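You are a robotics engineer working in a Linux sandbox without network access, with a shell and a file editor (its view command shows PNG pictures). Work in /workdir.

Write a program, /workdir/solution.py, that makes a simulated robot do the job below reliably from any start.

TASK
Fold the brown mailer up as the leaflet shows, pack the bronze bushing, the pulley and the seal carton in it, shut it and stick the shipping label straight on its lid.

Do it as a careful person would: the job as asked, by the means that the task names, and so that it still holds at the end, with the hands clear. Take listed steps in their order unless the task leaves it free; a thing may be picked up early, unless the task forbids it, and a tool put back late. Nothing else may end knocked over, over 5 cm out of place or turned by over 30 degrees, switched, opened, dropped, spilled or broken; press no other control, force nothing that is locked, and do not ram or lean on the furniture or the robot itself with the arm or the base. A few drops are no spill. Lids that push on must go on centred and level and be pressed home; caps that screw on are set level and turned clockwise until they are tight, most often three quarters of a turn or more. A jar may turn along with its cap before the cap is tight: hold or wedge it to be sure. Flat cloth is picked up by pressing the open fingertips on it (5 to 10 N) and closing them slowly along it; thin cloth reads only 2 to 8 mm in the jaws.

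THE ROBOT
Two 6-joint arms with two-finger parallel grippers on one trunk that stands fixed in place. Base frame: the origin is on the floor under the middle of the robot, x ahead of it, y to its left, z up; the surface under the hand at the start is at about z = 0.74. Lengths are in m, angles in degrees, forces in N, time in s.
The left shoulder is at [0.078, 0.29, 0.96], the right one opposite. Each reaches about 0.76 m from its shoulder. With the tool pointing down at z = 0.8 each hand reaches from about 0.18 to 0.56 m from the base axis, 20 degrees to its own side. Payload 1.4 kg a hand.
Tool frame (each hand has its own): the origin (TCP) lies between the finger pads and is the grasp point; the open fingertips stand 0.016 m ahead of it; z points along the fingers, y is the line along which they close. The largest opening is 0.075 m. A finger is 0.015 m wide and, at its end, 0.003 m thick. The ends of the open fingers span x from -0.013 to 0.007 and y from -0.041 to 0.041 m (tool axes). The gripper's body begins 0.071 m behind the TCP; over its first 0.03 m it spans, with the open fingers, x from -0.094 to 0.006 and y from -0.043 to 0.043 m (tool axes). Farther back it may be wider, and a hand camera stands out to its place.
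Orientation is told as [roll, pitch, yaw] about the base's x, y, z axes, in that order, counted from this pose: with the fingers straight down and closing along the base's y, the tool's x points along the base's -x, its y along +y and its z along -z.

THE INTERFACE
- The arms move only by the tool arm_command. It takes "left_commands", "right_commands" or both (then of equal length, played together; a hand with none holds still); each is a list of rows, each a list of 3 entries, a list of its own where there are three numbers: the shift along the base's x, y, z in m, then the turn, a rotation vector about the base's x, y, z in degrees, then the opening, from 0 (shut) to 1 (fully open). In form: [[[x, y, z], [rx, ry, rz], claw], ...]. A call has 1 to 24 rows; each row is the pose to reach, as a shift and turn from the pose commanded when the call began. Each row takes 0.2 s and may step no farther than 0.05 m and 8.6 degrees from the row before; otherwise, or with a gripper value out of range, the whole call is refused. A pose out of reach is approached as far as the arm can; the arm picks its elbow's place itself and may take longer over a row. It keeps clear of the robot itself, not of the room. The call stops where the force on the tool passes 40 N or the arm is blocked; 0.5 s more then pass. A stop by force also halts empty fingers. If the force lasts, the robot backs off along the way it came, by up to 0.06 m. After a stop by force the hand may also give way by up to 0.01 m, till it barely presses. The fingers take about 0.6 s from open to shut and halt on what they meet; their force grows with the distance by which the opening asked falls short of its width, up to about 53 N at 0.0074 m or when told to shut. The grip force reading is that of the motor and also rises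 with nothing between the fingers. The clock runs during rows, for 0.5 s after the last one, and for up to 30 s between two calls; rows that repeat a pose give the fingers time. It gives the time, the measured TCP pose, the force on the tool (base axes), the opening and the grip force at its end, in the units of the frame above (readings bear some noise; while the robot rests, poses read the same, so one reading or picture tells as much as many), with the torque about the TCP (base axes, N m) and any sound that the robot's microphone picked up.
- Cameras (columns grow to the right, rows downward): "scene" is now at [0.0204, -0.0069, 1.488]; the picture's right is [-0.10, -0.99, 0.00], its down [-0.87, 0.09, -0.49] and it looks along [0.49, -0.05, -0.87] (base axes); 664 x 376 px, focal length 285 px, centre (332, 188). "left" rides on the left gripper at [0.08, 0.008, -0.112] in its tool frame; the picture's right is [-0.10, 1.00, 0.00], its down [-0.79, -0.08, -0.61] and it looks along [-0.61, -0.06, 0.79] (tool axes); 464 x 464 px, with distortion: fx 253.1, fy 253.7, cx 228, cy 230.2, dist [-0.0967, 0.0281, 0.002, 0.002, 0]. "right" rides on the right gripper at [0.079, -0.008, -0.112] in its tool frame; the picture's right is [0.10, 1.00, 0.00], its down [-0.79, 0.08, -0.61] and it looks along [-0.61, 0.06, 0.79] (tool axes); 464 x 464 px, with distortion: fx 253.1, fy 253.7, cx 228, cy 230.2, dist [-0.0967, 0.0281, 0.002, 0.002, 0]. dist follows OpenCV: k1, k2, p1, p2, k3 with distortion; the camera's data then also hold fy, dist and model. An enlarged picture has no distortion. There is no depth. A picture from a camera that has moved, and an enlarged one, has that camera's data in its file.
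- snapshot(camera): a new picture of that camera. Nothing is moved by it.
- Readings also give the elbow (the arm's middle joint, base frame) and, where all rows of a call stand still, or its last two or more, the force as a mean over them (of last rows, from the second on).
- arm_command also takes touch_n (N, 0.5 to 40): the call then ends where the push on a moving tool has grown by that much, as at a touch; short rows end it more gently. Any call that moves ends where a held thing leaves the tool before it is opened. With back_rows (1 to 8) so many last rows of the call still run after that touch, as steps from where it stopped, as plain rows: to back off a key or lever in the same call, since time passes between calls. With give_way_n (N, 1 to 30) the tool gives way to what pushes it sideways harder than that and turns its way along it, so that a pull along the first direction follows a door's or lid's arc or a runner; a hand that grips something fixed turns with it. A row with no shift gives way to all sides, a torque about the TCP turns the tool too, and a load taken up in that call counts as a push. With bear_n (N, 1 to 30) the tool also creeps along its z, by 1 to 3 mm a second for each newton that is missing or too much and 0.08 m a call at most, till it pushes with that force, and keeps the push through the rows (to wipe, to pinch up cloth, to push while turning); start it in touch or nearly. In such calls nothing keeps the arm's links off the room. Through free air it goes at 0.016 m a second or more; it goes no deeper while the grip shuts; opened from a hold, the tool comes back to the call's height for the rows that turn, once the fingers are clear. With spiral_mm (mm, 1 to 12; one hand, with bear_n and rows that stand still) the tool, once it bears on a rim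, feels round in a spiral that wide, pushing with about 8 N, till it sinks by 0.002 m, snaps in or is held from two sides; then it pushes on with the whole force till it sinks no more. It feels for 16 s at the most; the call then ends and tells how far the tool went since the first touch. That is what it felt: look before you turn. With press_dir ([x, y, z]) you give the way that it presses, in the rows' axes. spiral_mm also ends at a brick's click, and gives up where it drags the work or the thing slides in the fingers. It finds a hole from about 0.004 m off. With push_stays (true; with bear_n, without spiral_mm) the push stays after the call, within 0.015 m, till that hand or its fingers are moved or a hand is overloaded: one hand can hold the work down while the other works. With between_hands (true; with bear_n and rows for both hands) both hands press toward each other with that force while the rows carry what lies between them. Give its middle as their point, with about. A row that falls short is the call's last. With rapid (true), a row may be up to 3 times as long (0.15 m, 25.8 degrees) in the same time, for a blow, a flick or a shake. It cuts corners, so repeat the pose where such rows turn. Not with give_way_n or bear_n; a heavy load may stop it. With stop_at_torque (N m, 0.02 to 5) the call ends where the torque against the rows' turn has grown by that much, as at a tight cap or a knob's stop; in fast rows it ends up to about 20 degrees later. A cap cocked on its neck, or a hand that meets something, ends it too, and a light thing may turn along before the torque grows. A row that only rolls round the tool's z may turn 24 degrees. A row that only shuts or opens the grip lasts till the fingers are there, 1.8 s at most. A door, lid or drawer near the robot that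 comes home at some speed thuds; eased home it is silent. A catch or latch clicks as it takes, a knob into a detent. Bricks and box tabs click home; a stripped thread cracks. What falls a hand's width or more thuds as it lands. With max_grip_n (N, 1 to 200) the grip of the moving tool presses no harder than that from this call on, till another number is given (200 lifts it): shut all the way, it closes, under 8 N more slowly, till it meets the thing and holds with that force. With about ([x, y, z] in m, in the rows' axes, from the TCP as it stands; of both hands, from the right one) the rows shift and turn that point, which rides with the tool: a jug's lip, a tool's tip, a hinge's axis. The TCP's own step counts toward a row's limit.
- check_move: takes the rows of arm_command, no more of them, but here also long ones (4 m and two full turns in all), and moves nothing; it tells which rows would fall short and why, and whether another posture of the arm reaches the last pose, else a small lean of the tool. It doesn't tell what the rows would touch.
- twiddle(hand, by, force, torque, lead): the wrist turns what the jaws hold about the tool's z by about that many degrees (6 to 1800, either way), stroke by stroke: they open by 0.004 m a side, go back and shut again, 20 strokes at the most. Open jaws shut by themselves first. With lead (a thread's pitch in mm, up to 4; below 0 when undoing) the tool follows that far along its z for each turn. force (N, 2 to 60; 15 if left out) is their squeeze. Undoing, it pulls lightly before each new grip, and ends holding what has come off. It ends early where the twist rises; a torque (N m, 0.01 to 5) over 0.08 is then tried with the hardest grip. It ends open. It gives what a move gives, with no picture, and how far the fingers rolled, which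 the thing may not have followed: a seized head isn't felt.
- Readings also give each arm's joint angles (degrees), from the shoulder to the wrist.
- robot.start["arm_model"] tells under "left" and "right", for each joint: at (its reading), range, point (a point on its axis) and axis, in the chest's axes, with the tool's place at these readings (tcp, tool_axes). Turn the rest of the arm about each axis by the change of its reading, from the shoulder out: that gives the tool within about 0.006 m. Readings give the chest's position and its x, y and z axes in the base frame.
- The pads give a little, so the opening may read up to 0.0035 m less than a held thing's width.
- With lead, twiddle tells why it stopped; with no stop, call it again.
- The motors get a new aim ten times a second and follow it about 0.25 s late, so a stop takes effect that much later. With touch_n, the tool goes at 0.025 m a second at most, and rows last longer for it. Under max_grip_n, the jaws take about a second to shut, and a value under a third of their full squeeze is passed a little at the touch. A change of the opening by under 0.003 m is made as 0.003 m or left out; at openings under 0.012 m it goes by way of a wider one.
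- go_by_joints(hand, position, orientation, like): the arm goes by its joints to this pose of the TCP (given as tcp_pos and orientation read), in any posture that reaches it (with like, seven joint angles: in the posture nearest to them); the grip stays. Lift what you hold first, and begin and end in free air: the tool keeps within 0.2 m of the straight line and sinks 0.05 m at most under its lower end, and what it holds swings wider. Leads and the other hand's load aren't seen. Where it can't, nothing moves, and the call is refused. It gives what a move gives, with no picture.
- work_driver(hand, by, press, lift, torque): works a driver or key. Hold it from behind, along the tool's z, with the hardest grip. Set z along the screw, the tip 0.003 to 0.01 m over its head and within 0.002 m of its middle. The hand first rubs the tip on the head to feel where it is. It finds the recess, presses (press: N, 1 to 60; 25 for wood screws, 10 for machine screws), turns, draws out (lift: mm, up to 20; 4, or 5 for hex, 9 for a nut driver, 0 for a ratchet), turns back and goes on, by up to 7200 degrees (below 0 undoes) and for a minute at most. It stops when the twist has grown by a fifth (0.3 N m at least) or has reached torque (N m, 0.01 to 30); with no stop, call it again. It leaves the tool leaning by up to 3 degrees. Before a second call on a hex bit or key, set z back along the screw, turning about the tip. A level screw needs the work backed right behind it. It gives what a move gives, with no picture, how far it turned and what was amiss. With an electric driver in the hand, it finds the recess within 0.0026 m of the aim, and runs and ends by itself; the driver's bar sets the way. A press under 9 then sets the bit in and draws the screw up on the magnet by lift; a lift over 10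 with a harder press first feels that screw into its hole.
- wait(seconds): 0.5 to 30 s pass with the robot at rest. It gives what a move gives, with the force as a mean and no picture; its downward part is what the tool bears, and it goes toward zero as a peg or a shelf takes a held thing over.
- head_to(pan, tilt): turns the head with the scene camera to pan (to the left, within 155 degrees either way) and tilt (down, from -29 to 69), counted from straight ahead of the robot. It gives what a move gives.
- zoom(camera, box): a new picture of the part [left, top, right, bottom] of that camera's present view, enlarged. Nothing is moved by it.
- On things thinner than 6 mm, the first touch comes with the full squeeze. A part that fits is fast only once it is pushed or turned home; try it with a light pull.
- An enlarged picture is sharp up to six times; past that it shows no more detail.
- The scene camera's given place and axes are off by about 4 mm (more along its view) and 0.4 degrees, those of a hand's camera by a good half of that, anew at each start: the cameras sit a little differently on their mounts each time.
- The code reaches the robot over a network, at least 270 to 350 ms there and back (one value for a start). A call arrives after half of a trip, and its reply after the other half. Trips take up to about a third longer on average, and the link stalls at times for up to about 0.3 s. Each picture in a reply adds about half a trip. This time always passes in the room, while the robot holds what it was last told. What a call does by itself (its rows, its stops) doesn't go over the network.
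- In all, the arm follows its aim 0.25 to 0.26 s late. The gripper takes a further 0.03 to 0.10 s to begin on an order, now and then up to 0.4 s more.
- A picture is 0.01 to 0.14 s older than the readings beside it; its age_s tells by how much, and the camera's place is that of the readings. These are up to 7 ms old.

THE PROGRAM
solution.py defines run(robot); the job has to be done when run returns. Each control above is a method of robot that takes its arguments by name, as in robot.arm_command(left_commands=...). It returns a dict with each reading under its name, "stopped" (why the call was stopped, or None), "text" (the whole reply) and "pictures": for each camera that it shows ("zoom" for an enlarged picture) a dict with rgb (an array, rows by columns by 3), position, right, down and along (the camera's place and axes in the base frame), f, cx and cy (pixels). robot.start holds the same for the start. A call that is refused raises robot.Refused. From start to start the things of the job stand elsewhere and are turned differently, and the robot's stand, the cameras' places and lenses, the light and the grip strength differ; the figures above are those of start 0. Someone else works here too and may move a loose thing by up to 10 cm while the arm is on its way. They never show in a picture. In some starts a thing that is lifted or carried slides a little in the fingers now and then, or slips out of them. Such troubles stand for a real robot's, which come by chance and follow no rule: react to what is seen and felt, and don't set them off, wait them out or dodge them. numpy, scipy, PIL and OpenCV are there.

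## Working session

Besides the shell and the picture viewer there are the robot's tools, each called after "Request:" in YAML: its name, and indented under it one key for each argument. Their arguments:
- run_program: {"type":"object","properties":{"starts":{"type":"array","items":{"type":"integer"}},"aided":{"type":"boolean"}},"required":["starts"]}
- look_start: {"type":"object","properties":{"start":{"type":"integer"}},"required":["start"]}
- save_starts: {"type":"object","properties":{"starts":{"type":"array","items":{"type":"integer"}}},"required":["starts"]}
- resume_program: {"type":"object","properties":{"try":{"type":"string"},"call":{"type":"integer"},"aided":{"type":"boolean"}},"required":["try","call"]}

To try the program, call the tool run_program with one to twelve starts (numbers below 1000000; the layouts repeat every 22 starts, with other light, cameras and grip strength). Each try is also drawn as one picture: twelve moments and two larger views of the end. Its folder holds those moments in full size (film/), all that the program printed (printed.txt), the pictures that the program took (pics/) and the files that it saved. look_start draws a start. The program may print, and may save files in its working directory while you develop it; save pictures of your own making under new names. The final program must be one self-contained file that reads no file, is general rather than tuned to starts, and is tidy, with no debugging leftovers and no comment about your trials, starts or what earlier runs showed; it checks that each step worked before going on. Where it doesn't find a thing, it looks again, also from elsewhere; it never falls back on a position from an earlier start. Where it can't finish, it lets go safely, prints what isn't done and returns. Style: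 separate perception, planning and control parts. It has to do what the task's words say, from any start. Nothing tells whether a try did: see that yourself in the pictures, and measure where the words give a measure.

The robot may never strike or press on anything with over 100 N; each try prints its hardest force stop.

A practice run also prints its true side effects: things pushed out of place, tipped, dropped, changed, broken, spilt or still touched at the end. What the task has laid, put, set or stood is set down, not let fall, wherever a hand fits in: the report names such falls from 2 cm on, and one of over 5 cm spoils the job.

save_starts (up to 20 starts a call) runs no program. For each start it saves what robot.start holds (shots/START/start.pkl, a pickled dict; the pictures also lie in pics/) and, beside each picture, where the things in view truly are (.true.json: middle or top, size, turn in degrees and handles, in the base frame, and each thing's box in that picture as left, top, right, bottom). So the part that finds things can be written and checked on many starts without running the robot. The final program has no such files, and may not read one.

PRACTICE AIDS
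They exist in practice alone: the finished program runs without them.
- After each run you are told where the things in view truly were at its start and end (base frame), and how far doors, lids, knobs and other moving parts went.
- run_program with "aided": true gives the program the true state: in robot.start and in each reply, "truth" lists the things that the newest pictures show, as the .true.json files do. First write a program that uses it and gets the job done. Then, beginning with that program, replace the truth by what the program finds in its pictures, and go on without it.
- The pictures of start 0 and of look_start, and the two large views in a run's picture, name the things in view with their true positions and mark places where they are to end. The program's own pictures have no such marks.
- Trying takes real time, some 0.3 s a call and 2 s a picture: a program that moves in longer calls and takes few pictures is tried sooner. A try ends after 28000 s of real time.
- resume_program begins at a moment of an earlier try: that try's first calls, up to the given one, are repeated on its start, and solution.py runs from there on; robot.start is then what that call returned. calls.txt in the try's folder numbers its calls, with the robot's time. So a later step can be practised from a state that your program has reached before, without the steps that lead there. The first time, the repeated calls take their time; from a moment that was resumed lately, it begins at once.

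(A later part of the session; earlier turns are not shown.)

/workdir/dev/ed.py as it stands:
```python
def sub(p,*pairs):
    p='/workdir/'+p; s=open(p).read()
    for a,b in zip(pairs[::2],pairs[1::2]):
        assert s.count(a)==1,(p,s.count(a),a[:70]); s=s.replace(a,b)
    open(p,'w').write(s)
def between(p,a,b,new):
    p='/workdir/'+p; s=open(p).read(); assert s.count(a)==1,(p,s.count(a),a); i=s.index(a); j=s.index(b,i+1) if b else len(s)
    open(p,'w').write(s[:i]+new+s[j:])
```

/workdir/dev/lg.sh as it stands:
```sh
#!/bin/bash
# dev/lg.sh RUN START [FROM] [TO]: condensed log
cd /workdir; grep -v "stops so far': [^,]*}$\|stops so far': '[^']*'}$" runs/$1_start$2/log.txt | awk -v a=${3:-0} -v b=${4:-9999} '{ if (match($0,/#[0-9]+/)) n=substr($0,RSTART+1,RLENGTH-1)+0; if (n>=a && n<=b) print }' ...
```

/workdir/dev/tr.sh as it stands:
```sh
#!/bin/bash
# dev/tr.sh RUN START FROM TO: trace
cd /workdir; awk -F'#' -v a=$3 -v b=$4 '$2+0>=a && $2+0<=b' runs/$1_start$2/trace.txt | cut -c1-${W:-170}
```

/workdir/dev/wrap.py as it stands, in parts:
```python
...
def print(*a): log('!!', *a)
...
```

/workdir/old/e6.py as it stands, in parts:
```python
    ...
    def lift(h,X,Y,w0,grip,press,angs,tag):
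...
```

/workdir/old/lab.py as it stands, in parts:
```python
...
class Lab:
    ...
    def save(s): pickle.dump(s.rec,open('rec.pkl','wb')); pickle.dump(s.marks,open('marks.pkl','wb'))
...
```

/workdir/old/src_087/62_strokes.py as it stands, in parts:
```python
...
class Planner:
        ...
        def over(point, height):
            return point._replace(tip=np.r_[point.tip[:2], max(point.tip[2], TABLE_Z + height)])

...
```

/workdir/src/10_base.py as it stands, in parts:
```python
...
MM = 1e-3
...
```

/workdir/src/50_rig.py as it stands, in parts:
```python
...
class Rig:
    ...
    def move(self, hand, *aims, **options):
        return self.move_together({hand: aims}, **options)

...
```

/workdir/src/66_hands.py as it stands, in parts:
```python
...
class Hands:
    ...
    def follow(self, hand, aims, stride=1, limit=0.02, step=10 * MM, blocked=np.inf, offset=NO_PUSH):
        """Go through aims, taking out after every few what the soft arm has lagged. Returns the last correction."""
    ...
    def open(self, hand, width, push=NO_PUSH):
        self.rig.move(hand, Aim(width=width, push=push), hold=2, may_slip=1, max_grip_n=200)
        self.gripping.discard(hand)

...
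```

```bash
cd /workdir && diff old/src_115/70_steps.py src/70_steps.py; diff old/src_115/64_folds.py src/64_folds.py; cat dev/rolls.py; cat src/66_hands.py
```

```text
264c264
<         entry, fold = self.held_stroke(side, lambda mailer: ear_touches(mailer, side, end), far_spots(side), 15)
---
>         entry, swing, crease = self.held_stroke(side, lambda mailer: ear_touches(mailer, side, end), far_spots(side), 15)
267,268c267,270
<         self.hands.follow(side, fold, stride=3, limit=0.0, blocked=0.024)
<         self.belief.expect({ear: 95, wall: 76})
---
>         self.hands.follow(side, swing, stride=2, limit=0.0, blocked=0.018)
>         if crease:
>             self.belief.expect({ear: 95, wall: 76})
>             self.hands.follow(side, crease, stride=3, limit=0.0, blocked=0.024)
270c272
<         self.hands.retrace(side, fold[-7:])
---
>         self.hands.retrace(side, (swing + crease)[-7:])
296a299,302
>     def bend_of(self, side):
>         """The angle between a side's outer wall and its inner one."""
>         return self.mailer.angles[side + " wall top"] + self.mailer.angles[side + " inner wall"]
> 
299c305
<         rig, hands, angles = self.rig, self.hands, self.mailer.angles
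---
>         rig, hands = self.rig, self.hands
301c307
<         if angles[side + " outer wall"] > 35 and angles[side + " wall top"] + angles[side + " inner wall"] > 75:
---
>         if self.mailer.angles[side + " outer wall"] > 35 and self.bend_of(side) > 75:
324c330
<             self.fold(side + " inner wall", 9, self.bend_up, side + " inner wall")
---
>             self.achieve(f"the {side} inner wall", lambda: self.bend_of(side) > 9, self.bend_up, side + " inner wall")
335,336c341,343
<         rig.move(side, *over, hold=1, may_slip=3)
<         hands.follow(side, level, step=4 * MM)
---
>         offset = hands.follow(side, lift[-1:] * 2, limit=0.01, step=4 * MM)
>         offset = hands.follow(side, over, stride=3, limit=0.012, offset=offset)
>         hands.follow(side, level, step=4 * MM, offset=offset)
489,493c496,505
<         if height:
<             self.hands.follow("left", [Aim(np.r_[take.tip[:2], table + height])] * 2, limit=0.006)
<         for force in (10,) if name == CARTON else (9, 200):
<             if abs(self.hands.grip("left", force, push=NO_PUSH if height else -2 * UP) - width) > 6 * MM:
<                 raise Failure(f"the {name} is not square in the grip")
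---
>         push = NO_PUSH if height else -1.5 * UP
>         self.hands.follow("left", [Aim(np.r_[take.tip[:2], table + height], push=push)] * (2 if height else 1), limit=0.006)
>         for _ in range(3):
>             if self.hands.grip("left", 10, push=push) < width + 6 * MM:
>                 break
>             rig.move("left", raised(arm.aim(), 1.5 * MM), hold=1)  # the fingers may be stuck on the table
>         if name != CARTON:
>             self.hands.grip("left", 200, push=push)
>         if abs(arm.width - width) > 6 * MM:
>             raise Failure(f"the {name} is not square in the grip")
15c15
<     return [(-SIGN[side] * x, y) for x in (60, 40, 20) for y in (-15, 15)]
---
>     return [(-SIGN[side] * x, y) for x, y in [*itertools.product((60, 40, 20), (-15, 15)), (50, 0), (62, 0)]]
141c141,145
<     """Entry and fold of an ear."""
---
>     """Entry, swing and over-bending of an ear.
> 
>     The push on an ear tips its wall inward till the ear scrapes on the bottom. So it is given low down, and while neither
>     ear props the light front wall, one that is bent outward is only straightened.
>     """
143,144c147
<     start, upright = mailer.angles[ear], mailer.angles[wall]
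<     heights = (12, 14, 24, 30, 20) if end == "front" else (17, 23, 28, 28, 20)  # pushed higher, the wall tips till the ear scrapes
---
>     start, upright, low = mailer.angles[ear], mailer.angles[wall], 12 if end == "front" else 17
149,154c152
<     first, second = (
<         touch_on(mailer, ear, spot(out, max(heights[0], 14)), {ear: start - behind}, 0.0, [{}, {ear: start - give, wall: upright - 4}])
<         for behind, out, give in ((38, 50, 10), (22, 42, 0))
<     )
<     fold = [second]
<     for angle in np.linspace(start - 4, 168, int((168 - start) / 15) + 2):
---
>     def touch(angle):
158,160c156,165
<         place = spot(36, np.interp(angle, [15, 48, 80, 108, 150], heights))
<         fold.append(touch_on(mailer, ear, place, {ear: angle}, force, [ahead, swayed] if angle > 0 else [ahead]))
<     return [coming_to(first), fold]
---
>         place = spot(36, np.interp(angle, [5, 55, 90, 150], [low, 24, 30, 20]))
>         return touch_on(mailer, ear, place, {ear: angle}, force, [ahead, swayed] if angle > 0 else [ahead])
> 
>     first, second = (
>         touch_on(mailer, ear, spot(out, max(low, 14)), {ear: start - behind}, 0.0, [{}, {ear: start - give, wall: upright - 4}])
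>         for behind, out, give in ((38, 50, 10), (22, 42, 0))
>     )
>     top = 24 if end == "front" and all(mailer.angles[each + " front ear"] < -15 for each in HANDS) else 168
>     angles = np.linspace(start - 4, top, int((top - start) / 15) + 2)
>     return [coming_to(first), [second, *map(touch, angles[angles < 90])], [*map(touch, angles[angles >= 90])]]
177a183
>     An end that is bent sharply would only fold over, but it lets the finger far in at once.
179,181c185,187
<     sign, inner = SIGN[side], side + " inner wall"
<     inward, outer = mailer.way(-sign, 0, 0), mailer.angles[side + " outer wall"]
<     bent = mailer.angles[inner] + mailer.angles[side + " wall top"]
---
>     sign, inner, inward = SIGN[side], side + " inner wall", mailer.way(-SIGN[side], 0, 0)
>     outer, top, end = (mailer.angles[crease] for crease in side_chain(side, 0, 0, 0))
>     bent, sharp = top + end, max(top, end, top + end) > 34
191,192c197,201
<     stands = ((36, 6, 24), (50, 10, 28), (64, 14, 32), (78, 18, 36), (88, 22, 36))
<     lift = [touch(18, *folds) for folds in stands if folds[0] > min(outer, 75) + 3]
---
>     stands = ((18, 36, 6, 24), (18, 50, 10, 28), (20, 64, 14, 32), (24, 78, 18, 36), (27, 88, 22, 36))
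>     if sharp:
>         top = np.clip(top, 6, 45)
>         stands = [(15, angle, top, np.clip(bent + 12, 55, 80) - top) for angle in (6, 14, 24, 36, 50, 64, 78, 88)]
>     lift = [touch(*stand) for stand in stands if stand[1] > min(outer, 75) + 3]
194c203,204
<     if outer < 20:
---
>     shallow = outer < 20 and not sharp
>     if shallow:
201,202c211,212
<         under = mailer.at(sign * (edge - np.interp(bent, [12, 25], [5, 13])), ROLL_Y, 7)
<         lift = [Touch(under, [mailer.folded(side_chain(side, 0, 0, bent + 8))], inward)] + lift
---
>         under = mailer.at(sign * (176 if sharp else edge - np.interp(bent, [12, 25], [5, 13])), ROLL_Y, 7)
>         lift = [Touch(under, [mailer.folded(side_chain(side, 0, 0, max(bent + 8, 55 * sharp)))], inward)] + lift
205c215
<         first = touch_on(mailer, inner, (sign * (207 if outer < 20 else 181), ROLL_Y), {})
---
>         first = touch_on(mailer, inner, (sign * (207 if shallow else 181), ROLL_Y), {})
import sys,re,glob
for r in sorted(glob.glob(f'runs/{sys.argv[1]}_start*')):
    T=open(r+'/trace.txt').read()
    for m in re.finditer(r'> the (right|left) side wall\n(.*?)(?=> the (?:right|left) side wall|> the tuck|\Z)',T,re.S):
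        s=m[1][0]; L=[l for l in m[2].splitlines() if re.match(r'#\d+ '+s,l)]; st={}; rows=[]
        for l in L:
            st.update(re.findall(s+r'([OTI])=(-?\d+)',l)); g=re.search(r'\[(-?\d+) -?\d+ (-?\d+)\] lag\[(-?\d+) -?\d+ (-?\d+)\] F\[(-?\d+) -?\d+ (-?\d+)\] w(\d+)',l)
            rows.append((int(g[7]),'%d,%s F%d,%s O%s T%s I%s'%(abs(int(g[1])),g[2],abs(int(g[5])),g[6],st.get('O',0),st.get('T',0),st.get('I',0))))
        k=[i for i,(w,t) in enumerate(rows) if 30<=w<=40 and i and rows[i-1][0]==0 and int(t.split(',')[1].split()[0])>60]
        if k: print(r[14:],s,' | '.join(t for w,t in rows[k[0]-1:k[0]+4]))


# ======================================================================================
# Control: what the hands do
# ======================================================================================


class Hands:
    def __init__(self, rig, planner):
        self.rig, self.planner, self.arms = rig, planner, rig.arms
        self.gripping = set()
        self.holder = None  # the hand that holds the work still
        self.keeping = None  # a hand that must not let go, come what may

    def travel(self, hand, aim, hold=0):
        self.rig.swing({hand: self.planner.route(hand, aim, hand in self.gripping)}, hold)

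    def retire(self):
        """Take both hands out of the picture, the one that held the work last."""
        for hand in sorted(HANDS, key=lambda hand: hand == self.holder):
            if np.linalg.norm(self.arms[hand].aim().tip - rest_aim(hand).tip) > 0.03:
                self.travel(hand, rest_aim(hand))
            if self.arms[hand].adrift:
                self.rig.resync(hand)
        self.holder = None

    def enter(self, hand, aims):
        """Travel to the first aim and go on through the others to the last, which is next to the card."""
        self.travel(hand, aims[0])
        if len(aims) > 2:
            self.rig.move(hand, *aims[1:-1])
        self.rig.approach(hand, aims[-1])

    def follow(self, hand, aims, stride=1, limit=0.02, step=10 * MM, blocked=np.inf, offset=NO_PUSH):
        """Go through aims, taking out after every few what the soft arm has lagged. Returns the last correction."""
        for start in range(0, len(aims), stride):
            part = aims[start:start + stride]
            self.rig.move(hand, *[aim._replace(tip=aim.tip + offset) for aim in part], step=step, hold=1, may_slip=3)
            lag = part[-1].tip - self.arms[hand].pose()[0]
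            if np.linalg.norm(lag) > blocked:
                raise Failure(f"the {hand} hand is held up")
            offset = offset + 0.7 * lag
            offset = offset * min(1, limit / max(np.linalg.norm(offset), 1e-9))
        return offset

    def press_to(self, hand, aim, way):
        """Push on along a way till the fingertips have got as far as an aim."""
        beyond = 0.0
        for _ in range(4):
            lag = (aim.tip - self.arms[hand].pose()[0]) @ way
            if lag < 1.5 * MM or beyond > 0.02:
                return
            beyond += lag
            self.rig.move(hand, aim._replace(tip=aim.tip + beyond * way), step=4 * MM, hold=2)

    def retrace(self, hand, aims, away=None):
        """Go back through aims without pushing, then away, by default along the tool."""
        aims = [aim._replace(push=NO_PUSH) for aim in aims[::-1]]
        self.rig.move(hand, *aims, step=12 * MM, hold=1)
        self.withdraw(hand, -0.06 * aims[-1].axes[:, 2] if away is None else away)

    def withdraw(self, hand, way, *first):
        """After some first aims, go as much of a way as the arm's reach allows."""
        aim = self.arms[hand].aim()
        shares = [share for share in (1, 0.8, 0.6, 0.4, 0.2) if self.arms[hand].joints_for(aim.tip + share * way, aim.axes) is not None]
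        self.rig.move(hand, *first, Aim(aim.tip + max(shares, default=0) * way))

    def hover(self, hand, aim):
        self.travel(hand, clear_of(aim))

    def hold_down(self, hand, aim, force):
        self.holder = hand
        self.rig.move(hand, raised(aim, 7 * MM), hold=1)
        self.rig.move(hand, aim, Aim(push=-force * UP), step=4 * MM, hold=1)

    def relax(self, hand):
        """Stop pushing, and stay where the fingertips have got to."""
        self.rig.move(hand, Aim(self.arms[hand].pose()[0]), hold=2, may_slip=3)

    def ease(self, hand):
        """Take the sideways strain out of a hand that presses on something, so that it drags nothing as it leaves."""
        arm = self.arms[hand]
        aim = arm.aim()
        tip, axes = arm.pose()
        return [Aim(tip, axes, None, aim.push), Aim(tip, axes, None, aim.push), Aim(), Aim(tip + 8 * MM * UP)]

    def let_go(self, hand):
        aim = self.arms[hand].aim()
        self.withdraw(hand, clear_of(aim).tip - aim.tip, *self.ease(hand))

    def grip(self, hand, force, width=0.0, push=NO_PUSH):
        """Shut the fingers with a force. Returns their opening."""
        self.gripping.add(hand)
        self.rig.move(hand, Aim(width=width, push=push), hold=8, max_grip_n=force)
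        return self.arms[hand].width

    def open(self, hand, width, push=NO_PUSH):
        self.rig.move(hand, Aim(width=width, push=push), hold=2, may_slip=1, max_grip_n=200)
        self.gripping.discard(hand)

    def release(self, hand, width=0.04):
        """Stop pushing, open the fingers and draw them back."""
        self.relax(hand)
        self.open(hand, width)
        self.withdraw(hand, -0.06 * self.arms[hand].aim().axes[:, 2])

    def back_out(self, hand):
        """Get a hand clear of the work from wherever it has come to be. Returns whether it could be moved."""
        aim = Aim(*self.arms[hand].pose())
        if aim.tip[2] > TABLE_Z + 0.2:
            return True
        aside = aim._replace(axes=turn([SIGN[hand], 0, 0], 12) @ aim.axes)  # with the wrist away from the other arm
        for way in ([raised(drawn_back(aim, 0.06), 0.015)], [raised(aim, 0.05)], [aside, raised(aside, 0.07)]):
            with contextlib.suppress(Failure):
                self.rig.move(hand, aim, *way, hold=1)
                return True
        return False

    def recover(self):
        """Let go and bring both arms to rest after a move has gone wrong."""
        order, stuck = sorted(HANDS, key=lambda hand: hand == self.holder), []
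        for hand in order:
            if hand in self.gripping and hand != self.keeping:
                with contextlib.suppress(Failure):
                    self.open(hand, min(self.arms[hand].width + 0.015, JAW_SPAN))
            if not self.back_out(hand):
                stuck.append(hand)
        for hand in stuck:
            self.back_out(hand)
        for hand in order:
            for _ in range(3):
                try:
                    self.travel(hand, rest_aim(hand), hold=2)
                    self.rig.resync(hand)
                    break
                except Failure:
                    self.back_out(hand)
```

```bash
cd /workdir && cat dev/seg.py; python3 dev/seg.py 117 'the right side wall' 1 ' r \[' 205 21 | cut -c1-170 | head -90
```

```text
"""dev/seg.py RUN 'goal' [nth] starts...: trace lines of the nth attempt at a goal (from log call numbers)"""
import sys,re
run,goal,nth=sys.argv[1],sys.argv[2],int(sys.argv[3]); pat=sys.argv[4]
for s in sys.argv[5:]:
    L=open(f'runs/{run}_start{s}/log.txt').read().splitlines()
    idx=[i for i,l in enumerate(L) if re.search(r'#\d+ > '+goal+'$',l)]
    if len(idx)<nth: continue
    i=idx[nth-1]; ind=len(L[i])-len(L[i].lstrip()); a=int(re.search(r'#(\d+)',L[i])[1]); b=9999
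    for l in L[i+1:]:
        m=re.match(r'( *)#(\d+) look',l)
        if m and len(m[1])>ind: a=int(m[2])
        if m and len(m[1])<=ind: b=int(m[2]); break
    print('==',s)
    for l in open(f'runs/{run}_start{s}/trace.txt'):
        m=re.match(r'#(\d+)',l)
        if m and a<=int(m[1])<=b and re.search(pat,l) and ' 21' not in l.split('lag')[0][-6:]: print(l.rstrip()[:130])
== 205
#495 r [262 -18 45] lag[1 5 2] F[-0 -1 -0] w0
#496 r [247 -19 18] lag[-1 2 1] F[0 0 2] w0
#497 r [239 -17 4] lag[-1 -1 0] F[0 -0 1] w0
#498 r [239 -19 4] lag[-1 1 1] F[0 -2 2] w0
#499 r [237 -18 4] lag[0 -0 0] F[0 -0 2] w0
#500 r [220 -18 5] lag[1 -0 -1] F[1 -3 2] w0
#501 r [184 -18 66] lag[-1 0 -0] F[2 0 -2] w0  rI=38 rO=14 rT=13
#502 r [125 -20 101] lag[-2 1 2] F[3 -3 2] w0  rI=32 rO=58 rT=10
#503 r [182 -18 33] lag[-1 -1 1] F[0 -2 2] w0  rI=18 rO=26 rT=1
#504 r [117 -18 78] lag[5 -1 3] F[0 1 -1] w0  rO=72 rT=3
#505 r [91 -18 76] lag[-10 1 8] F[-1 3 1] w0 (403,133,-84) rO=91
#506 r [91 -18 76] lag[-10 0 8] F[0 3 -1] w0
#507 r [88 -18 81] lag[-13 1 7] F[6 -3 1] w0  rT=4
#508 r [101 -18 84] lag[-10 -3 5] F[-2 4 2] w36  rI=29 rT=17
#509 r [98 -20 81] lag[-13 -4 -0] F[4 0 5] w36  rI=32 rT=22
#510 r [83 -22 65] lag[-0 -3 5] F[0 -1 4] w36  rI=30 rT=78
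#511 r [83 -22 58] lag[8 -3 8] F[-4 3 1] w36  rT=91
#512 r [84 -22 41] lag[4 0 3] F[1 -2 2] w39  rbe=92 rfe=91 rI=44 rO=89 rT=98
#513 r [80 -21 17] lag[5 -1 1] F[-1 -0 3] w33  rI=60
#514 r [79 -20 9] lag[7 -2 -1] F[-0 -0 4] w29 (404,133,-84) rbe=89 rfe=90 rI=64
#515 r [87 -20 9] lag[-1 -2 -1] F[-1 2 3] w9  rI=110 rT=71
#516 r [88 -19 10] lag[-1 -2 -1] F[-0 -0 -0] w9
#517 r [88 -19 10] lag[-1 -1 -1] F[0 -0 -1] w20
#518 r [89 -19 24] lag[-1 0 2] F[-1 1 -2] w20  fw=88
#519 r [88 -19 25] lag[-1 -0 1] F[-2 2 1] w9 (403,133,-84)
#520 r [87 -20 18] lag[1 2 3] F[-0 1 15] w10  rI=99 rT=81
#521 r [88 -20 16] lag[-1 -0 2] F[1 -2 4] w9
#522 r [87 -20 17] lag[-0 -0 1] F[0 0 1] w30 (403,133,-85)
#523 r [89 -21 92] lag[-0 -1 3] F[0 1 -2] w30
== 21
#553 r [268 -21 43] lag[0 5 0] F[-0 -0 1] w0
#554 r [249 -18 18] lag[-1 0 -0] F[-1 1 1] w0
#555 r [237 -17 5] lag[-1 -2 -0] F[0 0 2] w0
#556 r [237 -21 5] lag[-1 2 -1] F[1 -0 2] w0
#557 r [236 -22 6] lag[0 3 -1] F[-0 0 1] w0
#558 r [236 -19 5] lag[-0 1 -0] F[0 -1 2] w0
#559 r [222 -18 5] lag[-2 -0 -0] F[1 -1 2] w0
#560 r [186 -21 63] lag[-3 3 3] F[2 0 -1] w0  rI=34 rO=15 rT=12
#561 r [125 -21 98] lag[-3 1 4] F[3 -2 -0] w0  rI=26 rO=62 rT=8
#562 r [184 -20 33] lag[-1 0 1] F[1 -2 1] w0  rI=16 rO=28 rT=1
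#563 r [116 -16 84] lag[5 -2 -2] F[3 -3 1] w0  rI=18 rO=73 rT=3
#564 r [91 -17 81] lag[-9 -1 2] F[6 -3 1] w0  rO=91 rT=6
#565 r [91 -17 81] lag[-9 -1 2] F[6 -3 1] w0
#566 r [90 -17 81] lag[-15 -1 4] F[8 -3 3] w0
#567 r [106 -18 82] lag[-16 -5 3] F[-0 3 2] w36  rbe=99 rI=23 rT=19
#568 r [102 -18 81] lag[-19 -7 -3] F[8 -2 6] w32  rT=24
#569 r [97 -18 74] lag[-19 -10 -6] F[8 -1 9] w32  rI=25 rT=65
#570 r [97 -19 73] lag[-20 -12 -15] F[6 2 14] w35  rbe=97 rT=67
#571 r [99 -18 72] lag[-11 -4 -28] F[6 -3 16] w40  rI=23 rT=69
#572 r [100 -31 144] lag[-2 -3 1] F[-1 -0 -1] w41  rI=16 rT=38
```

```bash
cd /workdir && python3 dev/seg.py 118 'the left side wall' 1 ' l \[' 204 | cut -c1-170 | head -60;
```

```text
== 204
#560 l [-264 -35 43] lag[-2 7 3] F[-0 -1 1] w0
#561 l [-248 -24 19] lag[-1 3 0] F[-0 -1 2] w0
#562 l [-242 -19 4] lag[2 1 1] F[-2 -0 3] w0
#563 l [-239 -18 4] lag[-1 -0 0] F[-0 -0 1] w0
#564 l [-227 -17 4] lag[3 -1 1] F[-3 2 -1] w0
#565 l [-188 -18 65] lag[3 0 1] F[-4 3 -1] w0  lI=39 lO=14 lT=13
#566 l [-126 -18 99] lag[1 0 3] F[-2 1 -0] w0  lI=30 lO=62 lT=8
#567 l [-183 -21 31] lag[0 1 3] F[1 -1 1] w0  lI=19 lO=28 lT=1
#568 l [-117 -19 82] lag[-4 1 2] F[-1 3 -1] w0  lO=74
#569 l [-85 -18 86] lag[11 1 2] F[-3 3 1] w0  lI=28 lO=91 lT=10
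#570 l [-85 -18 86] lag[11 0 2] F[-2 4 2] w0
#571 l [-80 -19 88] lag[13 1 2] F[-4 -1 -0] w0  lI=34 lT=12
#572 l [-81 -19 87] lag[-1 -2 3] F[0 3 0] w36  lI=40 lT=28
#573 l [-79 -18 77] lag[-13 -5 1] F[2 0 5] w33  lI=51 lT=33
#574 l [-93 -19 67] lag[-10 -6 3] F[1 1 3] w33  lI=75 lO=79 lT=38
#575 l [-94 -20 62] lag[-10 -7 3] F[1 1 4] w36  lI=84
#576 l [-84 -21 44] lag[-4 -1 0] F[-0 0 4] w39  fw=90 lbe=95 lfe=94 lI=103 lO=86 lT=36
#577 l [-82 -22 17] lag[-3 0 1] F[-1 0 3] w33  lbe=92 lfe=92 lI=123 lO=89 lT=33
#578 l [-84 -24 6] lag[-2 2 2] F[1 -0 3] w28  lI=128
#579 l [-89 -24 6] lag[3 2 2] F[-1 0 5] w14  lbe=90 lfe=90 lT=48
#580 l [-92 -24 6] lag[3 -0 0] F[0 1 8] w10  lI=122 lT=56
#581 l [-94 -24 6] lag[6 -0 -0] F[-1 1 4] w20
#582 l [-89 -25 24] lag[-5 1 2] F[2 0 -3] w20  lT=46
#583 l [-93 -26 24] lag[-2 1 2] F[1 -1 0] w8  lT=58
#584 l [-94 -25 23] lag[-1 1 -4] F[1 -3 23] w9  lI=120 lT=60
#585 l [-94 -25 22] lag[-1 1 -3] F[0 -2 26] w9
#586 l [-95 -28 18] lag[1 4 0] F[1 -2 29] w9  lI=118 lT=62
#589 l [-90 -26 24] lag[-2 1 2] F[-1 -1 -3] w20  lT=54
#590 l [-91 -27 24] lag[-0 1 2] F[1 1 0] w9  lI=120 lT=59
#591 l [-93 -25 16] lag[1 -0 3] F[-0 1 17] w9
#592 l [-94 -25 7] lag[2 -0 6] F[1 1 21] w9  lI=117 lT=63
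#593 l [-93 -26 6] lag[-1 1 1] F[-0 -2 6] w9
#594 l [-97 -27 6] lag[3 2 1] F[-1 -2 6] w20
#595 l [-93 -31 22] lag[-3 4 4] F[2 -0 -3] w20  lT=54
#596 l [-93 -31 23] lag[-4 4 3] F[2 1 1] w8  lI=121 lT=58
#598 l [-96 -35 19] lag[-1 8 -2] F[1 -3 34] w8  lI=119 lT=61
#599 l [-96 -35 18] lag[-1 8 -4] F[2 -4 36] w8
#600 l [-92 -31 22] lag[-4 -4 -4] F[1 2 3] w9
#602 l [-89 -20 95] lag[-0 -2 0] F[-1 1 -1] w30  lI=73 lT=36
```

```bash
cd /workdir && python3 - <<'E'
import sys; sys.path.insert(0,'dev')
from ed import *
sub('src/64_folds.py','stands = ((18, 36, 6, 24), (18, 50, 10, 28), (20, 64, 14, 32), (24, 78, 18, 36), (27, 88, 22, 36))','stands = ((18, 36, 6, 24), (18, 50, 10, 28), (18, 64, 14, 32), (19, 78, 18, 36), (21, 88, 22, 36))')
sub('src/70_steps.py','''        offset = hands.follow(side, lift[-1:] * 2, limit=0.01, step=4 * MM)
        offset = hands.follow(side, over, stride=3, limit=0.012, offset=offset)
        hands.follow(side, level, step=4 * MM, offset=offset)
''','''        rig.move(side, *over, hold=1, may_slip=3)
        hands.follow(side, over[-1:] * 2 + level, step=4 * MM)
''')
E
bash dev/lg.sh 118 132 | tail -60; tail -5 runs/118_start132/printed.txt
```

```text
#0 == finding the mailer, the parts and the label (0 s)
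table 0.275 0.755 (463,-66,-105)
#49 look p22 2s (463,-66,-105) d(1,-0,-0)  
#49 == making room for the work (107 s)
#49 > setting the pulley aside
  carry take lean 0 put tilt 0 z [0.0, 0.0, -1.0] x [-0.8, -0.5, 0.0]
!! Trouble with setting the pulley aside: the pulley is not square in the grip
#70 look p25 1s (463,-66,-105) d(1,-0,-0)  
#70 > setting the pulley aside
  #71 spot pulley p26 (235,248,-66) q0.48 true (352,169,748,63) tilt 0
  carry take lean 0 put tilt 0 z [0.0, 0.0, -1.0] x [-0.8, -0.5, 0.0]
  #73 hand pulley p27 NONE true (352,169,748,63) tilt 0
!! Trouble with setting the pulley aside: the pulley may have been moved
#81 look p28 1s (463,-66,-105) d(1,-0,-0)  
#81 > setting the pulley aside
  #82 spot pulley p29 (234,248,-85) q0.49 true (352,169,748,63) tilt 0
  carry take lean 0 put tilt 0 z [0.0, 0.0, -1.0] x [-0.8, -0.5, 0.0]
  #84 hand pulley p30 NONE true (352,169,748,63) tilt 0
!! Trouble with setting the pulley aside: the pulley is not square in the grip
#99 look p31 1s (463,-66,-105) d(1,-0,-0)  
#99 > setting the pulley aside
  #100 spot pulley p32 (235,248,-84) q0.48 true (352,169,748,63) tilt 0
  carry take lean 0 put tilt 0 z [0.0, 0.0, -1.0] x [-0.8, -0.5, 0.0]
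  #102 hand pulley p33 NONE true (352,169,748,63) tilt 0
!! Trouble with setting the pulley aside: the pulley is not square in the grip
#118 look p34 1s (463,-66,-105) d(1,-0,-0)  
#118 > setting the pulley aside
  #119 spot pulley p35 (234,248,-85) q0.49 true (352,169,748,63) tilt 0
  carry take lean 0 put tilt 0 z [0.0, 0.0, -1.0] x [-0.8, -0.5, 0.0]
  #121 hand pulley p36 NONE true (352,169,748,63) tilt 0
!! Trouble with setting the pulley aside: the pulley is not square in the grip
#139 look p37 1s (463,-66,-105) d(1,-0,-0)  
FAILED setting the pulley aside did not come right
calls 139 real 245 s
```

```bash
cd /workdir && sed -n 425,515p src/64_folds.py; grep -n "parking" -A22 src/60_plans.py | sed -n 1,60p
```

```text
class Carry(NamedTuple):
    take: Aim
    put: Aim
    width: float


def radius_of(name):
    """The radius of a round part's top."""
    return np.hypot(*SHAPES[name][-1, :2])


def above(aim, height):
    """An aim some way up, half along the tool's lean, with the fingers left as they are."""
    return Aim(aim.tip + height * aim.axes[:, 2] * [0.5, 0.5, 1] / aim.axes[2, 2], aim.axes)


def plan_take(planner, name, headings):
    """The cost of the left hand's best grip on a part, as upright as it can be, and that grip."""
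    place, grips, leans = planner.belief.things[name].place, [], np.array([0, 12, 20, 28, 36, 44, 50])
    for lean, heading in itertools.product(leans, headings):
        toward = np.array([cos(heading), sin(heading), 0])
        offset = sin(lean) * (7 * UP - 12 * toward) * MM  # a corner of the pads is lowest, and their middle meets the part's
        grips.append(Aim(place + offset + GRIP_HEIGHTS[name] * UP, leaning(toward, lean, toward), 0.068))
    cost, number = planner.choose("left", [[raised(aim, 5 * MM), drawn_back(aim, 0.08)] for aim in grips],
                                  [[planner.belief.mailer()]] * 2, None, np.repeat(leans / 8, len(headings)) ** 2)
    return cost, grips[number]


def plan_put(planner, name, take, places, width):
    """The cost and the aim of setting a part down at one of some places: narrow way along the box, maybe tilted on its rim."""
    mailer = planner.belief.mailer()
    body = (planner.belief.things[name].at(SHAPES[name]) - take.tip) @ take.axes
    tilts = np.degrees(np.arccos(np.clip(ATTITUDES[:, 2] @ take.axes[2], -1, 1)))
    puts, penalties = [], []
    for place, number in itertools.product(places, np.flatnonzero(tilts < 28)):
        points = body @ ATTITUDES[number].T
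        puts.append(Aim(place - np.r_[points[:, :2].mean(0), points[:, 2].min()], ATTITUDES[number], width))
        penalties.append((tilts[number] / 10) ** 2 + (max(np.ptp(points @ mailer.axes[:, 0]) - 0.042, 0) / (2 * MM)) ** 2)
    sequences = [[above(put, height)._replace(width=width) for height in (0.002, 0.04, 0.08)] for put in puts]
    cost, number = planner.choose("left", sequences, [[mailer]] * 3, None, np.array(penalties))
    return cost, puts[number]


def plan_carry(planner, name, places, opening):
    """How a part is taken and set down at one of some places."""
    yaw, options = planner.belief.things[name].yaw, []
    ways = [(0.04, (yaw, yaw + 180)), (0.05, (yaw - 90, yaw + 90))] if name == CARTON else [(2 * radius_of(name), range(0, 360, 15))]
    for width, headings in ways:
        take_cost, take = plan_take(planner, name, headings)
        put_cost, put = plan_put(planner, name, take, places, width + opening)
        options.append((take_cost + put_cost, "left", Carry(take, put, width)))
    return best_option(options)[1]


def outline_in(mailer, name, sighting):
    """The upper outline of a part in the mailer's frame, in mm."""
    shape = SHAPES[name]
    return (sighting.at(shape[shape[:, 2] > 0.01]) - mailer.origin) @ mailer.axes / MM


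def is_inside(mailer, sighting):
    return (np.abs((sighting.place - mailer.origin) @ mailer.axes)[:2] < [0.08, 0.045]).all()


def way_from_flaps(mailer, name, sighting):
    """How far a part in the box has to go, in mm of the box's frame, to be out of the way of the lid's flaps."""
    (left, front, _), (right, _, _) = (end(outline_in(mailer, name, sighting), axis=0) for end in (np.min, np.max))
    return np.array([max(-CLEAR_X - left, 0) + min(CLEAR_X - right, 0), max(CLEAR_Y - front, 0), 0])


def slots_for(belief, name):
    """Places in the box for a part: the carton in the middle, the round ones half way between it and the wings."""
    mailer, x = belief.mailer(), -5.0
    if name != CARTON:
        sign = 1 if name == PULLEY else -1
        edge = (sign * outline_in(mailer, CARTON, belief.things[CARTON])[:, 0]).max()
        x = sign * min((edge + CLEAR_X) / 2, CLEAR_X - 5 - radius_of(name) / MM)
    return [mailer.at(x, y, 2.8) for y in (0, 5, 10, 15)]


def sliding_touches(mailer, sighting, way):
    """Entry and stroke of a fingertip that presses on a part in the box and draws it some way."""
    top = sighting.place + 0.017 * UP
    shift = mailer.way(*(way + 8 * unit(way))) * MM
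    return [coming_to(Touch(top + 0.008 * UP, [mailer], -UP)), [Touch(top + share * shift, [mailer], -UP, 3.0) for share in (0, 0, 1)]]


LID_TOP = 66.0
LABEL_X = 20.0  # the label's middle lies so far to the right on the lid
LABEL_STRIP = 70 / 3  # the label bends in about so many mm
LABEL_CORNER = 27.0  # it is held so far off its middle line, on the side toward which the fingers widen
161:def parking_places(belief, zone, name):
162-    """Bare places outside the work zone where a part can wait, the best first."""
163-    others = np.array([sighting.place for key, sighting in belief.things.items() if key != name])
164-
165-    def cost(place):
166-        reach = np.hypot(*(place - CHAINS["left"].base)[:2])
167-        return (max(0.065 - room_from(zone, place), 0) * 30 + max(0.08 - room_from(others, place), 0) * 40
168-                + max(abs(reach - 0.41) - 0.07, 0) * 6 - min(room_from(zone, place), 0.12))
169-
170-    table = belief.table
171-    places = [np.array([x, y, TABLE_Z]) for x in np.arange(table.front + 0.05, table.back - 0.07, 0.015) for y in np.arange(0.25, 0.6, 0.015)]
172-    return sorted(filter(table.is_bare, places), key=cost)
173-
174-
175-DRAG_FORCE, DRAG_HOVER = 8.0, 0.05
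176-DRAG_PANELS = [name for name in NAMES if name != "bottom" and not name.endswith("top")]
177-
178-
179-def drag_path(aim, start, end):
180-    """The aims with which a fingertip, pressed on the card, goes along as the blank moves from one stand to another."""
181-    swing, first, last = wrap(end.yaw - start.yaw), start.at(TURNING_POINT), end.at(TURNING_POINT)
182-    shares = np.linspace(0, 1, max(3, int(abs(swing) / 10) + 2))
183-    tips = np.array([first + share * (last - first) + turn(UP, share * swing) @ (aim.tip - first) for share in shares])
```

```bash
cd /workdir && cat src/55_eyes.py src/40_things.py; ls runs/118_start132/pics | tail -20
```

```text
# ======================================================================================
# Perception in action: taking the pictures that the estimate needs
# ======================================================================================

HEAD_TILT = 56.0


class Eyes:
    def __init__(self, rig, belief):
        self.rig, self.belief = rig, belief
        self.overview = None

    def survey(self, pan=0.0, tilt=HEAD_TILT):
        self.rig.turn_head(pan, tilt)
        self.overview = self.rig.view("scene")
        return self.overview

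    def view_of(self, points, margin):
        """An enlarged picture of the scene that holds some points and a margin round them."""
        camera = self.belief.camera(self.overview)[0]
        pixels, border = camera.project(points), margin * camera.scale_at(points.mean(0))
        size = np.array([camera.width, camera.height])
        return self.rig.view("scene", np.r_[np.clip(pixels.min(0) - border, 0, size - 20), np.clip(pixels.max(0) + border, 20, size)])

    def fit_flat(self, view, start=None, reaches=(8, 5, 3, 2)):
        """Take a view of the flat blank into the estimate if its edges fit."""
        mean, cov, matches = fit_edges(self.belief, [view], start, reaches)
        if match_share(matches) < 0.6:
            return False
        self.belief.mean, self.belief.cov, self.belief.seen = mean, cov, mean[:ANGLES.stop].copy()
        return True

    def find_flat_blank(self):
        for pan, tilt in ((0, HEAD_TILT), (0, HEAD_TILT + 6), (12, HEAD_TILT), (-12, HEAD_TILT)):
            centre = search_flat_blank(self.belief, self.survey(pan, tilt))[1]
            view = self.view_of(np.array([[*centre, TABLE_Z]]), 0.27)
            self.belief.expect_place(0.02, 5, *search_flat_blank(self.belief, view)[1:])
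            if self.fit_flat(view):
                self.belief.colours["scene"] = colours_round_blank(self.belief, view)
                self.belief.table = Table(self.belief, self.overview)
                return
        raise Failure("the flat mailer was not found")

    def calibrate_with(self, hand):
        """Learn an arm's errors from its camera's view of the flat blank. Returns the colours seen, or None."""
        view = self.rig.view(hand)
        if self.fit_flat(view, align_hand_view(self.belief, view), (5, 3, 2)):
            return colours_round_blank(self.belief, view)
        return None

    def look(self, polish=True):
        """Bring the estimate of the mailer up to date."""
        belief = self.belief
        for crease, spread in zip(CREASES, belief.spread()[ANGLES] / DEG):
            if crease in belief.springy:
                belief.expect_fold(crease, max(spread, 5))
        for margin in (0.03, 0.13, 0.05):
            belief.expect_place(0.01, 3)
            view = self.view_of(np.vstack([corners_of(belief.mailer(state)) for state in (belief.mean, belief.seen)]), margin)
            search = ShapeSearch(belief, view)
            state = self.best_fit(search, polish)
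            misfit = search.misfit(state)
            if misfit < 400 and search.camera.shows(search.camera.project(corners_of(belief.mailer(state))), 0).all():
                break
            belief.mean[:ANGLES.stop] = state
            belief.expect({crease: None for crease in belief.springy})
        mailer = belief.mailer(state)
        if mailer.angles["lid"] > 25 and min(mailer.angles[side + " inner wall"] for side in HANDS) > 80:
            wings = {side + " lid wing": 92 for side in HANDS}
            state = np.r_[state[PLACEMENT], [*mailer.folded({**wings, **lid_seen(mailer, view, search.camera)}).angles.values()] * np.array(DEG)]
        belief.trust(state, 0.01, 3, 2)
        belief.seen = state
        if misfit > 4000:
            raise Failure("the mailer does not look as it should")

    def best_fit(self, search, polish):
        """The state that explains a view best, out of those that its silhouette and its edges suggest."""
        view, (best, second, *_) = search.view, search.candidates(self.belief.seen)

        def chosen(fits):
            return max(fits, key=lambda fit: search.fine_score(fit[0]) + 10 * fit[1])[0]

        fits = [self.fitted(view, best, 4), self.fitted(view, np.r_[best[PLACEMENT], self.belief.mean[ANGLES]], 6, (10, 7, 5, 3, 2))]
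        if polish:
            fits += [self.fitted(view, search.polished(state), 1.5) for state, _ in fits] + [self.fitted(view, second, 4)]
            fits += [self.fitted(view, search.ears_sought(chosen(fits)), 2)]
        return chosen(fits)

    def glance(self):
        """Bring the mailer's place up to date; hands may hide or bend parts of it."""
        belief = self.belief
        for margin in (0.03, 0.13):
            near = copy.deepcopy(belief)
            near.trust(belief.mean[:ANGLES.stop], 0.01, 3, 2)
            view = self.view_of(corners_of(belief.mailer()), margin)
            state = self.fitted(view, ShapeSearch(near, view).candidates(belief.seen)[0], 2)[0]
            moved = np.linalg.norm(state[:2] - belief.mean[:2])
            belief.mean[PLACEMENT] = belief.seen[PLACEMENT] = state[PLACEMENT]
            if moved < margin:
                return

    def fitted(self, view, state, folds, reaches=(5, 3, 2)):
        """A state of the mailer, refined by its edges, and how many more samples of them fit than do not."""
        near = copy.deepcopy(self.belief)
        near.trust(state, 0.003, 1, folds)
        mean, _, matches = fit_edges(near, [view], None, reaches)
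        return mean[:ANGLES.stop], sum(2 * matched - seen for matched, seen in matches.values())

    def spot(self, name, near, reach=0.05):
        """A close look at a thing that should be near a place."""
        view = self.view_of(near[None], reach + 0.06)
        sighting = find_thing(name, self.belief, view, near, reach)
        return facing_feeder(sighting, self.belief, view) if name == LABEL and near[2] > FEEDER_TOP - MM else sighting

    def find(self, name):
        """Seek a thing where it was, then all over the table, then also with the head turned."""
        belief = self.belief
        height, side = (FEEDER_TOP, -1) if name == LABEL else (TABLE_Z, 1)

        def guesses():
            if name in belief.things:
                yield belief.things[name].place, 0.4
            for pan in (0, 25 * side):
                if pan:
                    self.survey(pan)
                for y in (0.35 * side, 0.0, -0.35 * side):
                    zone = np.array([(belief.table.front + belief.table.back) / 2, y, height])
                    yield find_thing(name, belief, self.view_of(zone[None], 0.26), zone, 0.34).place, 0.6

        pose, sightings = self.overview, []
        for near, convincing in guesses():
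            sightings.append(self.spot(name, near))
            if sightings[-1].quality > convincing:
                break
        if self.overview is not pose:
            self.survey()
        sighting = max(sightings, key=lambda sighting: sighting.quality)
        if sighting.quality < 0.35:
            raise Failure(f"the {name} was not found")
        belief.things[name] = sighting
        return sighting

    def sight_from(self, hand, name, near, reach):
        """A thing as a hand's camera sees it, or None."""
        sighting = find_thing(name, self.belief, self.rig.view(hand), near, reach)
        return sighting if sighting.quality > 0.5 else None


def rings(*layers):
    return MM * np.array([(radius * cos(a), radius * sin(a), z) for radius, z in layers for a in range(0, 360, 20)])


def block(x, y, z):
    return MM * np.array([(a * x, b * y, c * z) for a in (-0.5, 0.5) for b in (-0.5, 0.5) for c in (0, 1)])


CARTON, PULLEY, BUSHING, LABEL = "seal carton", "pulley", "bronze bushing", "shipping label"
PARTS = (CARTON, PULLEY, BUSHING)
SHAPES = {
    CARTON: block(50, 40, 17),
    PULLEY: rings((21, 0), (21, 17)),
    BUSHING: rings((19.5, 0), (19.5, 3), (15, 18)),
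    LABEL: block(76, 70, 0),
}
FEEDER_TOP = TABLE_Z + 0.075
FEEDER_MIDDLE = np.array([0.0, 0.048, 0.0])  # from the middle of the label that it offers


class Sighting(NamedTuple):
    """The middle of a thing's foot, its yaw, and how well the picture shows it there (1 at best)."""
    place: np.ndarray
    yaw: float
    quality: float

    def at(self, offset):
        return self.place + np.array(offset) @ turn(UP, self.yaw).T


def thing_evidence(name, view, colours, scale):
    """A picture that is 1 where the colour is that of a thing and -1 where it is not."""
    warmth, light, yellow = view.warmth - colours.warmth, view.light - colours.light, view.yellow - colours.yellow
    neutral = np.minimum((-0.2 - warmth) / 0.06, (warmth + 0.65) / 0.1)
    if name == BUSHING:
        margin = (warmth + 1.5 * yellow - 0.25) / 0.15
    elif name == CARTON:
        margin = (-0.6 - warmth) / 0.15
    elif name == PULLEY:
        margin = np.minimum(neutral, np.clip((light + 1.0) / 0.4, -0.2, 1))
    else:
        side = 2 * int(4 * MM * scale) + 1
        margin = cv2.morphologyEx(np.minimum(neutral, (light + 0.3) / 0.15), cv2.MORPH_CLOSE, np.ones((side, side)))
    return np.clip(margin, -1, 1).astype(np.float32)


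def top_view(image, camera, xs, ys, height):
    """A picture's values over a level grid, 0 where it has none."""
    grid = np.stack(np.meshgrid(xs, ys, [height], indexing="ij"), -1)[:, :, 0]
    pixels = camera.project(grid)
    return (read(image, pixels) * camera.shows(pixels, 1)).astype(np.float32)


def find_thing(name, belief, view, near, reach):
    """The best sighting of a thing within some reach of a place."""
    camera, shape = belief.camera(view)[0], SHAPES[name]
    evidence = thing_evidence(name, view, belief.colours[view.name], camera.scale_at(near))
    cell, inner, outer = 2.5 * MM, 0.8 * shape[:, 1].max(), np.linalg.norm(shape[:, :2], axis=1).max()
    steps = np.arange(-int(1.6 * outer / cell), int(1.6 * outer / cell) + 1) * cell
    radii = np.hypot(*np.meshgrid(steps, steps))
    disc, ring = radii < inner, (radii > 1.25 * outer) & (radii < 1.6 * outer)
    steps = np.arange(-reach - 2 * outer, reach + 2 * outer, cell)
    top = top_view(evidence, camera, near[0] + steps, near[1] + steps, near[2] + shape[:, 2].mean())
    scores = cv2.filter2D(top, -1, disc / disc.sum() - ring / ring.sum())
    scores[np.hypot(*np.meshgrid(steps, steps)) > reach] = -2
    start = near[:2] + steps[list(np.unravel_index(scores.argmax(), scores.shape))]

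    def covered(pose, growth=1.0):
        points = Sighting(np.r_[pose[:2], near[2]], pose[2], 0).at(shape * [growth, growth, 1])
        hull = cv2.convexHull(np.round(16 * camera.project(points)).astype(np.int32))
        return cv2.fillConvexPoly(np.zeros(evidence.shape, np.uint8), hull, 1, shift=4) > 0

    def refined(pose):
        best = evidence[covered(pose)].sum()
        for size in (4, 2, 1, 2, 0.5, 1, 0.5):
            for move in size * np.vstack([np.diag([MM, MM, 1.5]), -np.diag([MM, MM, 1.5])]):
                while (score := evidence[covered(pose + move)].sum()) > best:
                    pose, best = pose + move, score
        return best, pose

    rough = max((np.r_[start, yaw] for yaw in range(-90, 90, 15)), key=lambda pose: evidence[covered(pose)].sum())
    best, pose = max(refined(rough), refined(rough + [0, 0, 90]), key=lambda fit: fit[0])
    around = evidence[covered(pose, 1.6) & ~covered(pose, 1.2)]
    quality = best / max(covered(pose).sum(), 1) - np.maximum(around, 0).sum() / max(len(around), 1)
    return Sighting(np.r_[pose[:2], near[2]], pose[2], float(quality))


def facing_feeder(label, belief, view):
    """The sighting of the label on its feeder, turned so that its Y points into the feeder's dark body."""
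    camera = belief.camera(view)[0]

    def warmth_behind(option):
        return read(view.warmth, camera.project(option.at([(x, 0.085, 0) for x in (-0.03, 0, 0.03)]))).mean()

    return min((label, label._replace(yaw=wrap(label.yaw + 180))), key=warmth_behind)


class Table:
    """Where the table's top is free: from its front edge to what stands at its back."""

    XS, YS = np.arange(0.15, 0.95, 0.005), np.arange(-0.7, 0.7, 0.005)

    def __init__(self, belief, view):
        camera, colours = belief.camera(view)[0], belief.colours[view.name]
        warm, bright = view.warmth > colours.warmth - 0.24, view.light > colours.light - 0.28
        wood, paper, bare = (
            top_view(mask.astype(np.float32), camera, self.XS, self.YS, TABLE_Z) > 0.5
            for mask in (warm, bright & ~warm, warm & ~bright)
        )
        self.front = self.XS[np.argmax(wood[:, np.abs(self.YS) < 0.45].mean(1) > 0.75)] + 0.01
        leaflet = (paper[:, np.abs(self.YS) < 0.4].sum(1) > 30) & (self.XS > self.front + 0.3)
        self.back = self.XS[np.argmax(leaflet)] if leaflet.any() else self.front + 0.45
        self.bare = cv2.blur(bare.astype(np.float32), (17, 17))

    def is_bare(self, place):
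        return self.bare[np.searchsorted(self.XS, place[0]), np.searchsorted(self.YS, place[1])] > 0.9
100_zoom.json
100_zoom.png
101_zoom.json
101_zoom.png
104_left.json
104_left.png
121_zoom.json
121_zoom.png
122_zoom.json
122_zoom.png
124_left.json
124_left.png
143_zoom.json
143_zoom.png
144_zoom.json
144_zoom.png
146_left.json
146_left.png
166_zoom.json
166_zoom.png
```

```bash
cd /workdir && ls runs/118_start132/pics | tr '\n' ' '; python3 - <<'E'
from PIL import Image
import glob
fs=['runs/118_start132/pics/'+f for f in ('121_zoom.png','122_zoom.png','124_left.png')]
ims=[Image.open(f).convert('RGB') for f in fs]
print([i.size for i in ims])
ims=[i.resize((int(i.width*400/i.height),400)) for i in ims]
W=sum(i.width for i in ims); o=Image.new('RGB',(W,400)); x=0
for i in ims: o.paste(i,(x,0)); x+=i.width
o.save('tmp/a.png')
E
head -20 runs/118_start132/log.txt; bash dev/tr.sh 118 132 50 70
```

```text
000_left.json 000_left.png 000_right.json 000_right.png 000_scene.json 000_scene.png 003_scene.json 003_scene.png 004_zoom.json 004_zoom.png 008_left.json 008_left.png 010_left.json 010_left.png 014_left.json 014_left.png 018_left.json 018_left.png 022_left.json 022_left.png 026_left.json 026_left.png 034_right.json 034_right.png 038_right.json 038_right.png 041_right.json 041_right.png 045_right.json 045_right.png 048_right.json 048_right.png 051_right.json 051_right.png 053_zoom.json 053_zoom.png 054_zoom.json 054_zoom.png 056_zoom.json 056_zoom.png 057_zoom.json 057_zoom.png 058_zoom.json 058_zoom.png 059_zoom.json 059_zoom.png 060_zoom.json 060_zoom.png 061_zoom.json 061_zoom.png 062_zoom.json 062_zoom.png 063_zoom.json 063_zoom.png 067_left.json 067_left.png 087_zoom.json 087_zoom.png 088_zoom.json 088_zoom.png 091_left.json 091_left.png 100_zoom.json 100_zoom.png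 101_zoom.json 101_zoom.png 104_left.json 104_left.png 121_zoom.json 121_zoom.png 122_zoom.json 122_zoom.png 124_left.json 124_left.png 143_zoom.json 143_zoom.png 144_zoom.json 144_zoom.png 146_left.json 146_left.png 166_zoom.json 166_zoom.png [(664, 376), (664, 376), (464, 464)]
#0 == finding the mailer, the parts and the label (0 s)
table 0.275 0.755 (463,-66,-105)
#42 spot shipping label p15 (402,-426,-96) q0.99 true (402,-423,815,-96) tilt 0
#44 spot seal carton p17 (385,220,-58) q0.86 true (385,219,748,-57) tilt 0
#46 spot pulley p19 (300,225,6) q0.93 true (301,223,748,62) tilt 0
#48 spot bronze bushing p21 (603,104,20) q0.92 true (603,104,749,174) tilt 0
#49 look p22 2s (463,-66,-105) d(1,-0,-0)  
#49 == making room for the work (107 s)
#49 > setting the pulley aside
  #50 spot pulley p23 (300,225,-96) q0.93 true (301,223,748,62) tilt 0
  carry lean 0 cost 0.0
  carry take lean 0 put tilt 0 z [0.0, 0.0, -1.0] x [-0.8, -0.5, 0.0]
  #53 hand pulley p24 (301,225,-76) q0.89 true (301,223,748,62) tilt 0
!! Trouble with setting the pulley aside: the pulley is not square in the grip
#70 look p25 1s (463,-66,-105) d(1,-0,-0)  
#70 > setting the pulley aside
  #71 spot pulley p26 (235,248,-66) q0.48 true (352,169,748,63) tilt 0
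  carry lean 0 cost 0.1
  carry take lean 0 put tilt 0 z [0.0, 0.0, -1.0] x [-0.8, -0.5, 0.0]
  #73 hand pulley p27 NONE true (352,169,748,63) tilt 0
#52 l [-236 -236 80] lag[-1 2 0] F[-0 2 -1] w75  
#54 l [-237 -239 24] lag[-1 5 0] F[-0 1 2] w75  
#55 l [-236 -235 10] lag[-2 1 -1] F[1 -0 2] w75  
#56 l [-237 -234 10] lag[-0 -0 -1] F[0 -0 1] w75  
#57 l [-238 -234 4] lag[-0 -0 -6] F[2 -2 15] w75  
#58 l [-238 -234 5] lag[0 0 -0] F[2 -0 2] w75  
#59 l [-238 -235 5] lag[-0 1 -1] F[0 -0 -0] w0  
#60 l [-238 -235 5] lag[-0 1 -1] F[1 0 -0] w0  
#61 l [-240 -241 5] lag[2 7 -1] F[1 -1 0] w15  
#62 l [-238 -238 82] lag[-1 -1 -2] F[-1 -1 -1] w15  
#64 l [-491 -344 220] lag[-2 -1 0] F[3 -1 -1] w15  
#67 r [473 -80 218] lag[-1 -3 2] F[-1 -2 0] w0  
```

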